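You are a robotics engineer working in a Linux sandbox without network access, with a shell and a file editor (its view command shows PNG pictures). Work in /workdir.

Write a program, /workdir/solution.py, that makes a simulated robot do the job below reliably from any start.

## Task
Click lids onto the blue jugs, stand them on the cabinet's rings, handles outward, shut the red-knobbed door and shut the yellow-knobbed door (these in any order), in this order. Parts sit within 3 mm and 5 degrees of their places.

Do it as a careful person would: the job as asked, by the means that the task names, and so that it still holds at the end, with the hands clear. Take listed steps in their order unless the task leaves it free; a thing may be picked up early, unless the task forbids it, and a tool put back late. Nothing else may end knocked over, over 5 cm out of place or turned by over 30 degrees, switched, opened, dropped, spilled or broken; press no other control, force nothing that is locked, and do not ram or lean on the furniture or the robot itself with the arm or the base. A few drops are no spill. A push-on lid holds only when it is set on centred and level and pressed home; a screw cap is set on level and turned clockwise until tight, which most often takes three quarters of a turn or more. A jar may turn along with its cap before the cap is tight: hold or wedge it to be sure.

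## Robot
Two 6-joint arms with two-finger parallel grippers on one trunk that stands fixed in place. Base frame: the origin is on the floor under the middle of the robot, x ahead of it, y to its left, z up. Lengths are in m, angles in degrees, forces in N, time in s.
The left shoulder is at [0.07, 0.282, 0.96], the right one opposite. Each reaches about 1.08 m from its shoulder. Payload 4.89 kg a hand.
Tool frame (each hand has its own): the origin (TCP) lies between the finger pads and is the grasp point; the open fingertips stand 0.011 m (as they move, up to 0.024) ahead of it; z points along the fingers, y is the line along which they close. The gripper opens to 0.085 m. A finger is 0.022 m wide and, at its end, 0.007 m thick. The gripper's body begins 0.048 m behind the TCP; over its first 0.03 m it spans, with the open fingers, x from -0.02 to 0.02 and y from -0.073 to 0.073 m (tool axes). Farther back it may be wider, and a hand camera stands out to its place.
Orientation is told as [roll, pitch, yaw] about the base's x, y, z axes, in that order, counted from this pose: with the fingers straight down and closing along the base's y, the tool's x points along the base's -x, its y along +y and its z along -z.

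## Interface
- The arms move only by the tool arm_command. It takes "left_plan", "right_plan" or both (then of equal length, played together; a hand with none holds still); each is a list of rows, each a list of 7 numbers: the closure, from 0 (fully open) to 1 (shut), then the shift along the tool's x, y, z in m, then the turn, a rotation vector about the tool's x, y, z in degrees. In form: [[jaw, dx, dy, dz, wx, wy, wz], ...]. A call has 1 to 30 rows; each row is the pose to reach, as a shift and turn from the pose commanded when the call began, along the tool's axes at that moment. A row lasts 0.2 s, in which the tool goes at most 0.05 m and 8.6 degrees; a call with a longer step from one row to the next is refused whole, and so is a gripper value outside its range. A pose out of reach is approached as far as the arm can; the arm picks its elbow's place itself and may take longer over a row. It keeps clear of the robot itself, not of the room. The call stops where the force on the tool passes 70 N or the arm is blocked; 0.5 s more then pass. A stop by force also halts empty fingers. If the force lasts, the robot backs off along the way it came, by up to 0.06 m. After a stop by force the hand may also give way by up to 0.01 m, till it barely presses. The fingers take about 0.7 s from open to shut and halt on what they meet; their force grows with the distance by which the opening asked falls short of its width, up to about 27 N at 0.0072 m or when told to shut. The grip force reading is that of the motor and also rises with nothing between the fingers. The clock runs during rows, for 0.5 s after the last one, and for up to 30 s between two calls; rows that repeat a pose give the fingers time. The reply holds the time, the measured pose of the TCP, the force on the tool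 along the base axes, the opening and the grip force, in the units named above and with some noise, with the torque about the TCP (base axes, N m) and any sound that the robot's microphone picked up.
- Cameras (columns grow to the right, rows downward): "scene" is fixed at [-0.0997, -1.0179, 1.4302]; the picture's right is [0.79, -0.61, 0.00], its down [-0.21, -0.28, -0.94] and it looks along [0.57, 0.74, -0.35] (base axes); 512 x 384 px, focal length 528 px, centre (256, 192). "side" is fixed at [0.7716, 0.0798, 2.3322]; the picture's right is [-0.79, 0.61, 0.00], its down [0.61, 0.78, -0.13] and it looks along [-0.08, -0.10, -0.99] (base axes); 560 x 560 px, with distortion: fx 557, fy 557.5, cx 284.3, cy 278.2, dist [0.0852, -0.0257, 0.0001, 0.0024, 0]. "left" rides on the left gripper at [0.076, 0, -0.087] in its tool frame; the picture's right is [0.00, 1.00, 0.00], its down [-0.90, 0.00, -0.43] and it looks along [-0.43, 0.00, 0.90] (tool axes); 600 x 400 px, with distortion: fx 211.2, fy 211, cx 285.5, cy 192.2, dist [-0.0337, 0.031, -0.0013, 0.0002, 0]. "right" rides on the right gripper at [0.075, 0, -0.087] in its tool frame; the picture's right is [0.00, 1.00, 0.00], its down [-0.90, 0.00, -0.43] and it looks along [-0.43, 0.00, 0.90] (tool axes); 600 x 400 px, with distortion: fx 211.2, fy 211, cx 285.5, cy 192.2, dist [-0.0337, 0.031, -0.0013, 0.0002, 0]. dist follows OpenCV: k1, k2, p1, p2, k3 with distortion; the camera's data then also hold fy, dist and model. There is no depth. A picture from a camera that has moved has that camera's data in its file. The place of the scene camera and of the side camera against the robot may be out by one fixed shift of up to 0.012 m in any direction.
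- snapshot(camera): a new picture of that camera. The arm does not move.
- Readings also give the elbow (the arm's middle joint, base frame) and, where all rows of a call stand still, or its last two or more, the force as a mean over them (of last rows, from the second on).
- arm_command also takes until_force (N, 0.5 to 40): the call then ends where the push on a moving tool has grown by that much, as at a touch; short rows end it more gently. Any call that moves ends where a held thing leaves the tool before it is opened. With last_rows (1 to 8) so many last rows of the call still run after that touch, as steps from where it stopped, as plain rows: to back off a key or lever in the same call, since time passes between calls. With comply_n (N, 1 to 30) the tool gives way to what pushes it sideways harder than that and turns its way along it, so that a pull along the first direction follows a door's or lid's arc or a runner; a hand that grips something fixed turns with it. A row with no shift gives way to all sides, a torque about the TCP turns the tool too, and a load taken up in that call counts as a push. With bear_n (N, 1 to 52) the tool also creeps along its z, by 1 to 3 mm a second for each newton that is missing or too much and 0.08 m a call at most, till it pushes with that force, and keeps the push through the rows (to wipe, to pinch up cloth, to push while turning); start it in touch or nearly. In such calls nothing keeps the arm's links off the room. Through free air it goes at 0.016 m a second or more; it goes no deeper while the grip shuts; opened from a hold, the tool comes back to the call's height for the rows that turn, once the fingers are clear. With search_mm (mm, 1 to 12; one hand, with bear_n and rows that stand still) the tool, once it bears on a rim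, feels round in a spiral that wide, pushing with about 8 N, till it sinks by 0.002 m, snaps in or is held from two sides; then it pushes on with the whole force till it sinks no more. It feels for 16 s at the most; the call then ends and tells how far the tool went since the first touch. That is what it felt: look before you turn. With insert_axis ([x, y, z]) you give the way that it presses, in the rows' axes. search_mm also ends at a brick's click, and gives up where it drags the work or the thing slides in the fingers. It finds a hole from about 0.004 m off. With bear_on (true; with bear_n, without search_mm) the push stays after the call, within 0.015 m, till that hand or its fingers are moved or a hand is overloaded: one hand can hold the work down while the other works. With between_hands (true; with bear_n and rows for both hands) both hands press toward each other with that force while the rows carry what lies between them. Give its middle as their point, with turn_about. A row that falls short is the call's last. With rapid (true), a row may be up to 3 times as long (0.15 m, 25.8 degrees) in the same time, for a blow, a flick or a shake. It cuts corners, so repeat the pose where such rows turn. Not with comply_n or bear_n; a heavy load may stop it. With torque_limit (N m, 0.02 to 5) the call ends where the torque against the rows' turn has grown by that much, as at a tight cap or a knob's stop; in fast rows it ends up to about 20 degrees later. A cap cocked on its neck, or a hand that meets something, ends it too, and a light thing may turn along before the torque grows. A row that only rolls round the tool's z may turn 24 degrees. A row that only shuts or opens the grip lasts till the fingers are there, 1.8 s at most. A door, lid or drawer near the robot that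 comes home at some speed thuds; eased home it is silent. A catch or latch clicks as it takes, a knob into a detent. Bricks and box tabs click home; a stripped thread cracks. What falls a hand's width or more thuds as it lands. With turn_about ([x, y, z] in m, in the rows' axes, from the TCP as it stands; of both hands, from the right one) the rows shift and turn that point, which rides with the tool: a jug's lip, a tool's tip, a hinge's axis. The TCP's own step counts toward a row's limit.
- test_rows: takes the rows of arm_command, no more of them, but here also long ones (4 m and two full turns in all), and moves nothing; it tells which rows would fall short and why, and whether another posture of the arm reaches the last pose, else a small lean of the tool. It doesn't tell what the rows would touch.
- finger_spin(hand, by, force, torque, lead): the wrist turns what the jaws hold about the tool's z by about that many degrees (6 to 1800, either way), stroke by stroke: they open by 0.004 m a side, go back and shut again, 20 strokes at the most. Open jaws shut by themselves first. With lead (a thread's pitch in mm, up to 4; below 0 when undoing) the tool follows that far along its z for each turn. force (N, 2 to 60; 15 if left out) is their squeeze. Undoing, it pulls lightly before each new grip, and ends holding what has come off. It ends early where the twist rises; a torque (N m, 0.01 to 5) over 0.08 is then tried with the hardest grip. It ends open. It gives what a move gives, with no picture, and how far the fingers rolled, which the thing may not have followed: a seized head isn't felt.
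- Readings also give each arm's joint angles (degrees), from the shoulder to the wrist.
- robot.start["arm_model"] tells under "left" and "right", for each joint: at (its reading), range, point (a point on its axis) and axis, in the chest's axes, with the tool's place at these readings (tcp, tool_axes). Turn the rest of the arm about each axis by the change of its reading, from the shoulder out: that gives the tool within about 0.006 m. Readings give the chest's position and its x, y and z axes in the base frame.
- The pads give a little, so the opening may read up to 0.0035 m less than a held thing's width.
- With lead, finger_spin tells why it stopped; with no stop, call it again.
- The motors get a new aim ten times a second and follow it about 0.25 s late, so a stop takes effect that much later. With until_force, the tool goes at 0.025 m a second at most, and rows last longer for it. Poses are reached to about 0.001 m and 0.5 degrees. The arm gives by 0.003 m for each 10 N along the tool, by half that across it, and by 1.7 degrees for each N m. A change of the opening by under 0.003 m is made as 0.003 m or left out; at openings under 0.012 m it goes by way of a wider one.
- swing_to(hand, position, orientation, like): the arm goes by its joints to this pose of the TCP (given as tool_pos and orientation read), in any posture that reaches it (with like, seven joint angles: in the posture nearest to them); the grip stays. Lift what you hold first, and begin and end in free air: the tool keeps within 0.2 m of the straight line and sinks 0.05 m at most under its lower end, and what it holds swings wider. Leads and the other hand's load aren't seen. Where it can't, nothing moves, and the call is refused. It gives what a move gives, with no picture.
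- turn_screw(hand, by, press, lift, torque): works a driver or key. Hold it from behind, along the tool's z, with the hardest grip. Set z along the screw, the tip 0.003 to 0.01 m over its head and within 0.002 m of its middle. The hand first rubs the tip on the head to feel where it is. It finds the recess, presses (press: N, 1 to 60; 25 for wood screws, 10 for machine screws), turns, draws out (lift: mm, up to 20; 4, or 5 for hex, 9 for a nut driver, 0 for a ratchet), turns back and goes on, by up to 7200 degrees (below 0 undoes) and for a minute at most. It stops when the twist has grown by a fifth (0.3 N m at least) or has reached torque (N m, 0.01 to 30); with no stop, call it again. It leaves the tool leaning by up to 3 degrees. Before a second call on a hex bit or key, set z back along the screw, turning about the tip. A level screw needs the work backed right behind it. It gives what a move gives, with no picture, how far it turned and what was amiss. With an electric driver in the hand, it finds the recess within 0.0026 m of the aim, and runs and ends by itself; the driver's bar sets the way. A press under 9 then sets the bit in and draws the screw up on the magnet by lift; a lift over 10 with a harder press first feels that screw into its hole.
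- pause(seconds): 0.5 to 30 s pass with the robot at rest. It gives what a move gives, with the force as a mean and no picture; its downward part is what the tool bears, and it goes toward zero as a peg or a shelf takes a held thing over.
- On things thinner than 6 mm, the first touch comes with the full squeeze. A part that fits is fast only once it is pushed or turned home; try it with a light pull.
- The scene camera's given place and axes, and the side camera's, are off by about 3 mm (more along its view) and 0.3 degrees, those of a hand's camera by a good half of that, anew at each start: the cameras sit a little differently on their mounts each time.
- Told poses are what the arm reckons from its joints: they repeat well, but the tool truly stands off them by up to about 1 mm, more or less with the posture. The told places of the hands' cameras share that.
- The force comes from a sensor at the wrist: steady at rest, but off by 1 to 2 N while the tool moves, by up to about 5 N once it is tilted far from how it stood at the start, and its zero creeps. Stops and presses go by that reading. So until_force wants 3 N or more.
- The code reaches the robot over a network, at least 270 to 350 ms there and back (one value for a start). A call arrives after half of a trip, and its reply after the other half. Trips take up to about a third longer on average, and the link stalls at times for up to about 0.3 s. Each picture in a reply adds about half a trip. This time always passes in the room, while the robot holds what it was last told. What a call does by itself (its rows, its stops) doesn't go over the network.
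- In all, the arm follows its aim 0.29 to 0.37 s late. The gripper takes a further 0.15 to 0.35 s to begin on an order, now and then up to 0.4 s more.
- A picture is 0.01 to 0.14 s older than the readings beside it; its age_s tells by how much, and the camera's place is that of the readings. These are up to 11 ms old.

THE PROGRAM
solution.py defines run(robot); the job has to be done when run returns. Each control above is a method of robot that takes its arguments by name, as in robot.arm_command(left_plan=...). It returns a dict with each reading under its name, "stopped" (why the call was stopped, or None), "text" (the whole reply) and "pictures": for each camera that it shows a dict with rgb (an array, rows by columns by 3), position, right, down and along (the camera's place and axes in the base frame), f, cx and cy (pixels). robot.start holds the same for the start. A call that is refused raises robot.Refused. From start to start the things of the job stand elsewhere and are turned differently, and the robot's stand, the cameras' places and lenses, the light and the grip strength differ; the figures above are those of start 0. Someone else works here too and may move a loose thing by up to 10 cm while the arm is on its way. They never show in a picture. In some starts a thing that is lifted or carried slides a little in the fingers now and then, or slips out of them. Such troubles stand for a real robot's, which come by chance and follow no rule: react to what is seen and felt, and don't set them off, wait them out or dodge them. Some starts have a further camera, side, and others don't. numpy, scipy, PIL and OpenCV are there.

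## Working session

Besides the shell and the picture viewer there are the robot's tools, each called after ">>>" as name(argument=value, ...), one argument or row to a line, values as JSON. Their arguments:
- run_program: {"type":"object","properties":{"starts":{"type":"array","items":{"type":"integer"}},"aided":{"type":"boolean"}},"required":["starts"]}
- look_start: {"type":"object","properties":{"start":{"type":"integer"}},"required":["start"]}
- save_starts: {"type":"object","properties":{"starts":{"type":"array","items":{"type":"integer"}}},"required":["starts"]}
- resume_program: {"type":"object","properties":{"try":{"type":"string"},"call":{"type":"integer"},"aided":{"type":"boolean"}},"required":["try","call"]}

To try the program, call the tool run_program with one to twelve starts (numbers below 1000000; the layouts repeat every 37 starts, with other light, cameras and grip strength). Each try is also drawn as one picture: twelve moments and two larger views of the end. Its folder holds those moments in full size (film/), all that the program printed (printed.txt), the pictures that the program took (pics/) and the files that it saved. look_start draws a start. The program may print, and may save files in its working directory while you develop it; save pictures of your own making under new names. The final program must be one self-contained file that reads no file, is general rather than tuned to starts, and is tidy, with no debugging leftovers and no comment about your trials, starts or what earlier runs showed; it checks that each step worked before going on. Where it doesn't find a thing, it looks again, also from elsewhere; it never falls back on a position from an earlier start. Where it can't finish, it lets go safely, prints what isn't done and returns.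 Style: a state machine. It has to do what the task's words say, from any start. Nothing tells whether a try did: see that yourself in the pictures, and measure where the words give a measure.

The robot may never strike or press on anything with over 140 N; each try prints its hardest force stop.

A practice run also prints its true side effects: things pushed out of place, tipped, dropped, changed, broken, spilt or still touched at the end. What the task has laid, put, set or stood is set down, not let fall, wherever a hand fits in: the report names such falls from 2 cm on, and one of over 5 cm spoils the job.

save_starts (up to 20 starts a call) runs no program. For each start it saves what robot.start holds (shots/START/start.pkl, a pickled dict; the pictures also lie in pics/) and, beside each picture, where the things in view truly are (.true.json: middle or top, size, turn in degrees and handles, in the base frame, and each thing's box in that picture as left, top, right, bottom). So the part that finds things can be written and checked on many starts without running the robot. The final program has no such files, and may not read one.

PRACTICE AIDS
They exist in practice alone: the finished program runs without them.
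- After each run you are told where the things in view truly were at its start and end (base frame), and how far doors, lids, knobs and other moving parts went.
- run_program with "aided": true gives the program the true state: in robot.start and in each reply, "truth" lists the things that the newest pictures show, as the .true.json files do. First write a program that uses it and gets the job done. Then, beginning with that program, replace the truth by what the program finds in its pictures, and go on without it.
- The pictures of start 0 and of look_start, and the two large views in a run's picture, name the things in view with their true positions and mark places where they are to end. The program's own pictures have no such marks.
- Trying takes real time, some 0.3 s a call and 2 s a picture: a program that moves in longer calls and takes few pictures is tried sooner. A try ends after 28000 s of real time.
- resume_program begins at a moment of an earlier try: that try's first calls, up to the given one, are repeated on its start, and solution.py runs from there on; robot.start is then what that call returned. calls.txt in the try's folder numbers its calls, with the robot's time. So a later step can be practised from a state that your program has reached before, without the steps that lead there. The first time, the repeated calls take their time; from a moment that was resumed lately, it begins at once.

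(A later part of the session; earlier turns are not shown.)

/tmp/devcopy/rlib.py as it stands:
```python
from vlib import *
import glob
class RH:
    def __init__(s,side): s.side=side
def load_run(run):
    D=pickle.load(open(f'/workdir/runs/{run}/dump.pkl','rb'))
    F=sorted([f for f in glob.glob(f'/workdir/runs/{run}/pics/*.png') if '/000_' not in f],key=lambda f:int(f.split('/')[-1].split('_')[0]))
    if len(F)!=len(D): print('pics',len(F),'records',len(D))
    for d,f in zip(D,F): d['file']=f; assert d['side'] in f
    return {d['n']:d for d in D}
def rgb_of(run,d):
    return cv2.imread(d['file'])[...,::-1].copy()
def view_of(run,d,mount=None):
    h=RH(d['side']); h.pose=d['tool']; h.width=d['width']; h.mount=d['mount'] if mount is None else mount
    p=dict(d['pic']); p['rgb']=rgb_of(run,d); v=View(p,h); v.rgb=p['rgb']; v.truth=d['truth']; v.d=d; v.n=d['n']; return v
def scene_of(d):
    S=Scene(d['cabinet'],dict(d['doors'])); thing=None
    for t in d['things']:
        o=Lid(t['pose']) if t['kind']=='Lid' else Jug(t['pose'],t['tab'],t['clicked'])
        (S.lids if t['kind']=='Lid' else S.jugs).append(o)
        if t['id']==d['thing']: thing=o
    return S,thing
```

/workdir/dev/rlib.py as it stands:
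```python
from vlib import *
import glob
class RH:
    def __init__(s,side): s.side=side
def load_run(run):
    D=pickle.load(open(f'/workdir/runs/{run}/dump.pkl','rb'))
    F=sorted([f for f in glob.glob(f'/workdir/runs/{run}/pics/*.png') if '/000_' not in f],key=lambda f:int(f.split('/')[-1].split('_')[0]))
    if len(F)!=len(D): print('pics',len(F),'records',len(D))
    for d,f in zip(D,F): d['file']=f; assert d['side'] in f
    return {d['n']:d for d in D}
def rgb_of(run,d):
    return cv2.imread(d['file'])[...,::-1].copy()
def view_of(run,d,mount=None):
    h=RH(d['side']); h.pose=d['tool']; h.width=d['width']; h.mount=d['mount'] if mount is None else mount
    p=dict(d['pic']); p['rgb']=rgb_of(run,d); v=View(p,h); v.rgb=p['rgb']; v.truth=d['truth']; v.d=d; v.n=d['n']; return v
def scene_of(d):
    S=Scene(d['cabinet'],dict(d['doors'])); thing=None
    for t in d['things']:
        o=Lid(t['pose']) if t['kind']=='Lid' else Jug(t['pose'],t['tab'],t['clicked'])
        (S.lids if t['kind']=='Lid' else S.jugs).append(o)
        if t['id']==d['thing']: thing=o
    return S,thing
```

>>> run_program(
  starts=[0,3,16,17,32,35],
  aided=true,
)

```text
start 0: the program ran to its end; ended at 822 s after 331 calls; force stops 0; side effects: none; picture: runs/017_start0/film.png
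truly, at the start (base frame, m): small blue jug middle [0.615, 0.367, 0.796], turned -101.0 degrees; small blue jug middle [0.433, 0.279, 0.796], turned -65.0 degrees; small blue jug middle [1.103, -0.334, 0.744], turned 49.0 degrees; blue lid middle [0.574, 0.093, 0.745], turned -75.0 degrees; blue lid middle [0.663, 0.005, 0.745], turned -35.0 degrees; blue lid middle [0.751, -0.083, 0.745], turned 5.0 degrees; red-knobbed door middle [0.526, 0.186, 0.851], turned to 112.0 degrees (shut 0.0, open 120.0); yellow-knobbed door middle [0.843, -0.131, 0.851], turned to 112.0 degrees (shut 0.0, open 120.0); jug cabinet middle [0.8, 0.143, 0.849], turned -45.0 degrees
truly, at the end (base frame, m): small blue jug middle [0.799, 0.142, 0.806], turned -47.0 degrees; small blue jug middle [0.72, 0.221, 0.806], turned -46.0 degrees; small blue jug middle [0.879, 0.063, 0.806], turned -46.0 degrees; blue lid middle [0.733, 0.233, 0.883], turned -51.0 degrees; blue lid middle [0.812, 0.154, 0.883], turned -16.0 degrees; blue lid middle [0.892, 0.075, 0.883], turned -52.0 degrees; red-knobbed door middle [0.675, 0.146, 0.851], turned to 0.0 degrees (shut 0.0, open 120.0); yellow-knobbed door middle [0.804, 0.018, 0.851], turned to -0.0 degrees (shut 0.0, open 120.0)
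truly, parts that move: red-knobbed door turns from 0 (shut) to 120 (open) degrees: 112 at the start, 0 to 112 on the way, 0 at the end; yellow-knobbed door turns from 0 (shut) to 120 (open) degrees: 112 at the start, 0 to 112 on the way, -0 at the end; left glass door turns from 0 (shut) to 95 (open) degrees: 0 at the start, 0 to 0 on the way, 0 at the end; teal gift box left front ear turns from 90 (shut) to 0 (open) degrees: 0 at the start, 0 to 0 on the way, 0 at the end; teal gift box left outer wall turns from 90 (shut) to 0 (open) degrees: 0 at the start, 0 to 0 on the way, 0 at the end; teal gift box left wall top turns from 90 (shut) to 0 (open) degrees: 0 at the start, 0 to 0 on the way, 0 at the end; teal gift box left inner wall turns from 90 (shut) to 0 (open) degrees: 0 at the start, 0 to 0 on the way, 0 at the end; teal gift box front wall turns from 90 (shut) to 0 (open) degrees: 0 at the start, 0 to 0 on the way, 0 at the end

start 3: the program ran to its end; ended at 887 s after 364 calls; force stops 0; side effects: none; picture: runs/017_start3/film.png
truly, at the start (base frame, m): small blue jug middle [0.683, 0.379, 0.796], turned -104.0 degrees; small blue jug middle [0.48, 0.23, 0.796], turned 160.0 degrees; small blue jug middle [1.071, -0.245, 0.796], turned -146.0 degrees; blue lid middle [0.645, 0.093, 0.745], turned -75.0 degrees; blue lid middle [0.733, 0.005, 0.745], turned -35.0 degrees; blue lid middle [0.793, -0.12, 0.745], turned -119.0 degrees; red-knobbed door middle [0.597, 0.186, 0.851], turned to 112.0 degrees (shut 0.0, open 120.0); yellow-knobbed door middle [0.914, -0.131, 0.851], turned to 112.0 degrees (shut 0.0, open 120.0); jug cabinet middle [0.871, 0.142, 0.849], turned -45.0 degrees
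truly, at the end (base frame, m): small blue jug middle [0.79, 0.22, 0.806], turned -45.0 degrees; small blue jug middle [0.948, 0.062, 0.806], turned -47.0 degrees; small blue jug middle [0.87, 0.141, 0.806], turned -45.0 degrees; blue lid middle [0.961, 0.075, 0.883], turned 43.0 degrees; blue lid middle [0.803, 0.233, 0.883], turned 29.0 degrees; blue lid middle [0.882, 0.154, 0.883], turned -1.0 degrees; red-knobbed door middle [0.746, 0.146, 0.851], turned to 0.0 degrees (shut 0.0, open 120.0); yellow-knobbed door middle [0.874, 0.018, 0.851], turned to -0.0 degrees (shut 0.0, open 120.0)
truly, parts that move: red-knobbed door turns from 0 (shut) to 120 (open) degrees: 112 at the start, 0 to 112 on the way, 0 at the end; yellow-knobbed door turns from 0 (shut) to 120 (open) degrees: 112 at the start, 0 to 112 on the way, -0 at the end; teal gift box left front ear turns from 90 (shut) to 0 (open) degrees: 0 at the start, 0 to 0 on the way, 0 at the end; teal gift box left outer wall turns from 90 (shut) to 0 (open) degrees: 0 at the start, 0 to 0 on the way, 0 at the end; teal gift box left wall top turns from 90 (shut) to 0 (open) degrees: 0 at the start, 0 to 0 on the way, 0 at the end; teal gift box left inner wall turns from 90 (shut) to 0 (open) degrees: 0 at the start, 0 to 0 on the way, 0 at the end; teal gift box front wall turns from 90 (shut) to 0 (open) degrees: 0 at the start, 0 to 0 on the way, 0 at the end; teal gift box right front ear turns from 90 (shut) to 0 (open) degrees: 0 at the start, 0 to 0 on the way, 0 at the end

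start 16: the program ran to its end; ended at 894 s after 382 calls; force stops 0; side effects: none; picture: runs/017_start16/film.png
truly, at the start (base frame, m): small blue jug middle [0.836, 0.354, 0.796], turned -13.0 degrees; small blue jug middle [0.742, 0.479, 0.744], turned -171.0 degrees; small blue jug middle [0.799, -0.378, 0.796], turned -107.0 degrees; blue lid middle [0.909, 0.197, 0.745], turned 118.0 degrees; blue lid middle [0.672, -0.065, 0.745], turned -80.0 degrees; blue lid middle [0.672, -0.19, 0.745], turned -40.0 degrees; red-knobbed door middle [0.703, 0.159, 0.851], turned to 112.0 degrees (shut 0.0, open 120.0); yellow-knobbed door middle [0.703, -0.289, 0.851], turned to 112.0 degrees (shut 0.0, open 120.0)
truly, at the end (base frame, m): small blue jug middle [0.865, 0.047, 0.806], turned -91.0 degrees; small blue jug middle [0.865, -0.066, 0.806], turned -90.0 degrees; small blue jug middle [0.864, -0.178, 0.806], turned -90.0 degrees; blue lid middle [0.883, 0.047, 0.883], turned 99.0 degrees; blue lid middle [0.882, -0.178, 0.883], turned -72.0 degrees; blue lid middle [0.882, -0.065, 0.883], turned -19.0 degrees; red-knobbed door middle [0.781, 0.025, 0.851], turned to 0.0 degrees (shut 0.0, open 120.0); yellow-knobbed door middle [0.781, -0.156, 0.851], turned to -0.0 degrees (shut 0.0, open 120.0)
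truly, parts that move: red-knobbed door turns from 0 (shut) to 120 (open) degrees: 112 at the start, 0 to 112 on the way, 0 at the end; yellow-knobbed door turns from 0 (shut) to 120 (open) degrees: 112 at the start, 0 to 112 on the way, -0 at the end; left glass door turns from 0 (shut) to 95 (open) degrees: 0 at the start, 0 to 0 on the way, 0 at the end; kitchen scale tare button slides from 0 (shut) to 2 (open) mm: -0 at the start, -0 to -0 on the way, -0 at the end

start 17: the program ran to its end; ended at 950 s after 384 calls; force stops 0; side effects: none; picture: runs/017_start17/film.png
truly, at the start (base frame, m): small blue jug middle [0.558, 0.32, 0.796], turned 151.0 degrees; small blue jug middle [0.412, 0.192, 0.796], turned 86.0 degrees; small blue jug middle [0.965, -0.375, 0.796], turned -169.0 degrees; blue lid middle [0.645, 0.216, 0.745], turned 48.0 degrees; blue lid middle [0.698, -0.101, 0.745], turned -35.0 degrees; blue lid middle [0.767, -0.211, 0.745], turned 68.0 degrees; red-knobbed door middle [0.562, 0.079, 0.851], turned to 112.0 degrees (shut 0.0, open 120.0); yellow-knobbed door middle [0.879, -0.237, 0.851], turned to 112.0 degrees (shut 0.0, open 120.0); jug cabinet middle [0.835, 0.036, 0.849], turned -45.0 degrees; plastic cup middle [0.834, 0.382, 0.76], turned -55.0 degrees
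truly, at the end (base frame, m): small blue jug middle [0.754, 0.115, 0.806], turned -46.0 degrees; small blue jug middle [0.835, 0.036, 0.806], turned -46.0 degrees; small blue jug middle [0.913, -0.045, 0.806], turned -45.0 degrees; blue lid middle [0.848, 0.048, 0.883], turned -131.0 degrees; blue lid middle [0.767, 0.127, 0.883], turned 134.0 degrees; blue lid middle [0.926, -0.032, 0.883], turned -146.0 degrees; red-knobbed door middle [0.711, 0.04, 0.851], turned to 0.0 degrees (shut 0.0, open 120.0); yellow-knobbed door middle [0.839, -0.088, 0.851], turned to -0.0 degrees (shut 0.0, open 120.0)
truly, parts that move: red-knobbed door turns from 0 (shut) to 120 (open) degrees: 112 at the start, 0 to 112 on the way, 0 at the end; yellow-knobbed door turns from 0 (shut) to 120 (open) degrees: 112 at the start, 0 to 112 on the way, -0 at the end; teal gift box right front ear turns from 90 (shut) to 0 (open) degrees: 0 at the start, 0 to 0 on the way, 0 at the end; teal gift box right outer wall turns from 90 (shut) to 0 (open) degrees: 0 at the start, 0 to 0 on the way, 0 at the end; teal gift box front wall turns from 90 (shut) to 0 (open) degrees: 0 at the start, 0 to 0 on the way, 0 at the end; teal gift box right wall top turns from 90 (shut) to 0 (open) degrees: 0 at the start, 0 to 0 on the way, 0 at the end; teal gift box right inner wall turns from 90 (shut) to 0 (open) degrees: 0 at the start, 0 to 0 on the way, 0 at the end; teal gift box left front ear turns from 90 (shut) to 0 (open) degrees: 0 at the start, 0 to 0 on the way, 0 at the end
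choose: no move is left that would help

start 32: the program ran to its end; ended at 842 s after 340 calls; force stops 0; side effects: none; picture: runs/017_start32/film.png
truly, at the start (base frame, m): small blue jug middle [0.852, 0.494, 0.775], turned 179.0 degrees; small blue jug middle [0.7, 0.489, 0.744], turned -176.0 degrees; small blue jug middle [0.79, -0.459, 0.796], turned -82.0 degrees; blue lid middle [0.719, 0.054, 0.745], turned -176.0 degrees; blue lid middle [0.672, -0.065, 0.745], turned -80.0 degrees; blue lid middle [0.672, -0.19, 0.745], turned -40.0 degrees; red-knobbed door middle [0.703, 0.159, 0.851], turned to 112.0 degrees (shut 0.0, open 120.0); yellow-knobbed door middle [0.703, -0.289, 0.851], turned to 112.0 degrees (shut 0.0, open 120.0)
truly, at the end (base frame, m): small blue jug middle [0.865, -0.065, 0.806], turned -91.0 degrees; small blue jug middle [0.866, -0.177, 0.806], turned -90.0 degrees; small blue jug middle [0.865, 0.047, 0.806], turned -91.0 degrees; blue lid middle [0.883, -0.065, 0.883], turned -145.0 degrees; blue lid middle [0.883, 0.047, 0.883], turned -98.0 degrees; blue lid middle [0.884, -0.177, 0.883], turned 2.0 degrees; red-knobbed door middle [0.781, 0.026, 0.851], turned to 0.0 degrees (shut 0.0, open 120.0); yellow-knobbed door middle [0.781, -0.156, 0.851], turned to -0.0 degrees (shut 0.0, open 120.0)
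truly, parts that move: red-knobbed door turns from 0 (shut) to 120 (open) degrees: 112 at the start, 0 to 112 on the way, 0 at the end; yellow-knobbed door turns from 0 (shut) to 120 (open) degrees: 112 at the start, 0 to 112 on the way, -0 at the end; left glass door turns from 0 (shut) to 95 (open) degrees: 0 at the start, 0 to 0 on the way, 0 at the end; teal gift box front wall turns from 90 (shut) to 0 (open) degrees: 0 at the start, 0 to 0 on the way, 0 at the end; teal gift box right front ear turns from 90 (shut) to 0 (open) degrees: 0 at the start, 0 to 0 on the way, 0 at the end; teal gift box left front ear turns from 90 (shut) to 0 (open) degrees: 0 at the start, 0 to 0 on the way, 0 at the end; teal gift box right outer wall turns from 90 (shut) to 0 (open) degrees: 0 at the start, 0 to 0 on the way, 0 at the end; kitchen scale tare button slides from 0 (shut) to 2 (open) mm: -0 at the start, -0 to -0 on the way, -0 at the end

start 35: the program ran to its end; ended at 842 s after 348 calls; force stops 0; side effects: none; picture: runs/017_start35/film.png
truly, at the start (base frame, m): small blue jug middle [0.517, 0.283, 0.796], turned -148.0 degrees; small blue jug middle [0.313, 0.101, 0.796], turned 62.0 degrees; small blue jug middle [0.966, -0.39, 0.796], turned 68.0 degrees; blue lid middle [0.541, -0.093, 0.745], turned -110.0 degrees; blue lid middle [0.554, 0.124, 0.745], turned -52.0 degrees; blue lid middle [0.617, -0.213, 0.745], turned -81.0 degrees; red-knobbed door middle [0.491, 0.009, 0.851], turned to 112.0 degrees (shut 0.0, open 120.0); yellow-knobbed door middle [0.808, -0.308, 0.851], turned to 112.0 degrees (shut 0.0, open 120.0)
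truly, at the end (base frame, m): small blue jug middle [0.685, 0.043, 0.806], turned -44.0 degrees; small blue jug middle [0.844, -0.114, 0.806], turned -44.0 degrees; small blue jug middle [0.763, -0.036, 0.806], turned -46.0 degrees; blue lid middle [0.697, 0.056, 0.883], turned -6.0 degrees; blue lid middle [0.856, -0.101, 0.883], turned -170.0 degrees; blue lid middle [0.775, -0.023, 0.883], turned 157.0 degrees; red-knobbed door middle [0.64, -0.031, 0.851], turned to 0.0 degrees (shut 0.0, open 120.0); yellow-knobbed door middle [0.768, -0.159, 0.851], turned to -0.0 degrees (shut 0.0, open 120.0)
truly, parts that move: red-knobbed door turns from 0 (shut) to 120 (open) degrees: 112 at the start, 0 to 112 on the way, 0 at the end; yellow-knobbed door turns from 0 (shut) to 120 (open) degrees: 112 at the start, 0 to 112 on the way, -0 at the end; left glass door turns from 0 (shut) to 95 (open) degrees: 0 at the start, 0 to 0 on the way, 0 at the end; teal gift box left front ear turns from 90 (shut) to 0 (open) degrees: 0 at the start, 0 to 0 on the way, 0 at the end; teal gift box left outer wall turns from 90 (shut) to 0 (open) degrees: 0 at the start, 0 to 0 on the way, 0 at the end; teal gift box left wall top turns from 90 (shut) to 0 (open) degrees: 0 at the start, 0 to 0 on the way, 0 at the end; teal gift box left inner wall turns from 90 (shut) to 0 (open) degrees: 0 at the start, 0 to 0 on the way, 0 at the end; teal gift box front wall turns from 90 (shut) to 0 (open) degrees: 0 at the start, 0 to 0 on the way, 0 at the end
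```

```bash
cd /workdir/dev; python3 summ.py 017; grep -h "foot #" ../runs/017_start*/log.txt | head -50; grep -n -B3 -A12 "TROUBLE" ../runs/017_start17/log.txt | cut -c1-220
```

```text
017_start0 END {'move': 9, 'seat': 1, 'slide': 0} real=1002 pecks 0 minsup [0.47, 0.52] slips 0 
    final [0.4 0.4] -2deg [0.9 0.4] -1deg [0.1 1.1] -1deg
017_start16 END {'move': 11, 'seat': 1, 'slide': 1} real=964 pecks 0 minsup [0.52, 0.53] slips 0 
    final [0.6 0.5] -1deg [0.8 0.6] 0deg [ 0.2 -0.4] 0deg
017_start17 END {'move': 12, 'seat': 1, 'stuck': 2, 'trouble': 1, 'slide': 1} real=1090 pecks 0 minsup [0.57, 0.59] slips 0 choose: no move is left that would help | 
    final [-0.5  0.1] -1deg [0.1 1.5] -1deg [-0.2 -0.7] 0deg
017_start3 END {'move': 10, 'seat': 1, 'slide': 1} real=994 pecks 1 minsup [0.45, 0.45] slips 1 
    final [ 0.4 -0.5] 0deg [-0.5 -0.5] -2deg [0.4 0.2] 0deg
017_start32 END {'move': 9, 'seat': 1, 'slide': 1} real=884 pecks 0 minsup [0.58, 0.6] slips 1 
    final [0.6 0.5] -1deg [-0.3  1.6] 0deg [1.1 0.5] -1deg
017_start35 END {'move': 10, 'seat': 1, 'slide': 1} real=868 pecks 0 minsup [0.5, 0.5] slips 0 
    final [ 1.2 -0.1] 1deg [-0.4  1.3] 1deg [ 0.3 -0.8] -1deg
    foot #213 [-1.9  1.1] true [-0.4  1. ]
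    foot #217 [-0.7  0.4] true [0.7 0.3]
    foot #246 [-3.4  0.1] true [-2.2  0.7]
    foot #250 [-0.5  0.2] true [0.8 0.9]
    foot #299 [-0.8  0.3] true [-0.1  0.8]
    foot #206 [-1.7  0.5] true [-0.4  0.8]
    foot #210 [-0.1  0. ] true [ 1.7 -0.1]
    foot #286 [-2.5  1. ] true [0.2 0.6]
    foot #290 [-0.3 -0.5] true [ 1.2 -0.2]
    foot #342 [-1.7 -1. ] true [ 0.1 -1. ]
    foot #346 [1.  0.2] true [2.  1.1]
    foot #248 [-1.1  0.2] true [-0.3  1.2]
    foot #297 [-2.1 -0.2] true [-0.7  0. ]
    foot #301 [0.9 0.4] true [1.8 1.2]
    foot #351 [-1.9  0.3] true [-0.4  1.2]
    foot #355 [ 0.4 -1. ] true [1.6 0.1]
    foot #212 [-4.1 -0.3] true [-1.7  0.8]
    foot #216 [-0.5 -0.2] true [1.8 0.3]
    foot #268 [-3.5 -0.1] true [-0.7 -0.3]
    foot #272 [0.2 0.2] true [ 2.6 -0.1]
    foot #324 [-1.7  0.8] true [0.4 1.5]
    foot #328 [ 0.6 -0.1] true [2.  0.2]
    foot #230 [-2.  0.] true [-1.3 -1. ]
    foot #234 [-0.2  0.2] true [-0. -1.]
    foot #263 [-3.1  0. ] true [-2.9 -0.6]
    foot #267 [-0.8  0.1] true [-1.2 -0.4]
    foot #299 [-2.7  0.3] true [-0.1 -0.9]
    foot #303 [-0.4 -0.3] true [-0.9  0.3]
    foot #205 [-2.7  0.7] true [-1.3  1.2]
    foot #209 [ 0.1 -0.5] true [ 1.  -0.5]
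    foot #259 [-2.4  1.2] true [-1.2  1. ]
    foot #263 [-0.7  0.2] true [0.9 0.2]
    foot #314 [-2.  -0.7] true [-0.9 -0.2]
    foot #318 [-1.1  0.2] true [-0.5  0.5]
50-      #100 r stop=None F=[-2.3 -0.2 18.2] w=0.0119 ['heard: snap'] 
51-    locate #104 Jug n1 sup 0.89/0.89 cnt 153 moved [ 0.3 -0.1  0. ] 0.4deg err [-0.9 -1.3 -1.4] [-1.1 -1.7 -0.9] dyaw -0 tilt 0/0
52- choose #104 t=225 real=272 
53:TROUBLE choose no move is left that would help
54- recover #104 t=225 real=274 
55- survey #108 t=239 real=284 
56-    door red 110.44932960335073 [112.0]
57-    door yellow 110.35946642127136 [112.0]
58-  stock from 8 views; doors {'red': 110.44932960335073, 'yellow': 110.35946642127136} cabinet [779.  -19.4 721.1] -44.9 [([0.649, 0.11, 0.722], 112.0), ([0.909, -0.15, 0.722], 112.0)]
59-     Jug [ 397.1 -134.4    0. ] kept -100.6540973954619 True err [-2.  -0.4 -1.4] [-1.1  0.3 -0.9] dyaw -1 tilt 0/0
60-     Jug [-423.1 -122.5    0. ] kept None False err [-1.3 -0.6 -1.4] [-0.8 -1.  -0.9] dyaw -0 tilt 0/0
61-     Jug [-391.9   65.     0. ] kept -0.5712168851729302 True err [-1.7 -1.1 -1.4] [-1.7 -1.6 -0.9] dyaw -1 tilt 0/0
62-     Lid [-261.4   70.7    0. ] kept   err [-1.2 -0.7 -0.9]  dyaw 3 tilt 0/0
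63- choose #128 t=278 real=336 
64-APPROACH #128 t=278 real=341 left Jug tab 0>0 (-0.39,0.07)>(-0.49,0.08)  c1.5
65-    locate #133 Jug n1 sup 0.95/0.95 cnt 174 moved [1.3 0.2 0. ] 0.3deg err [-0.6 -0.9 -1.4] [-0.8 -1.2 -0.9] dyaw -0 tilt 0/0
```

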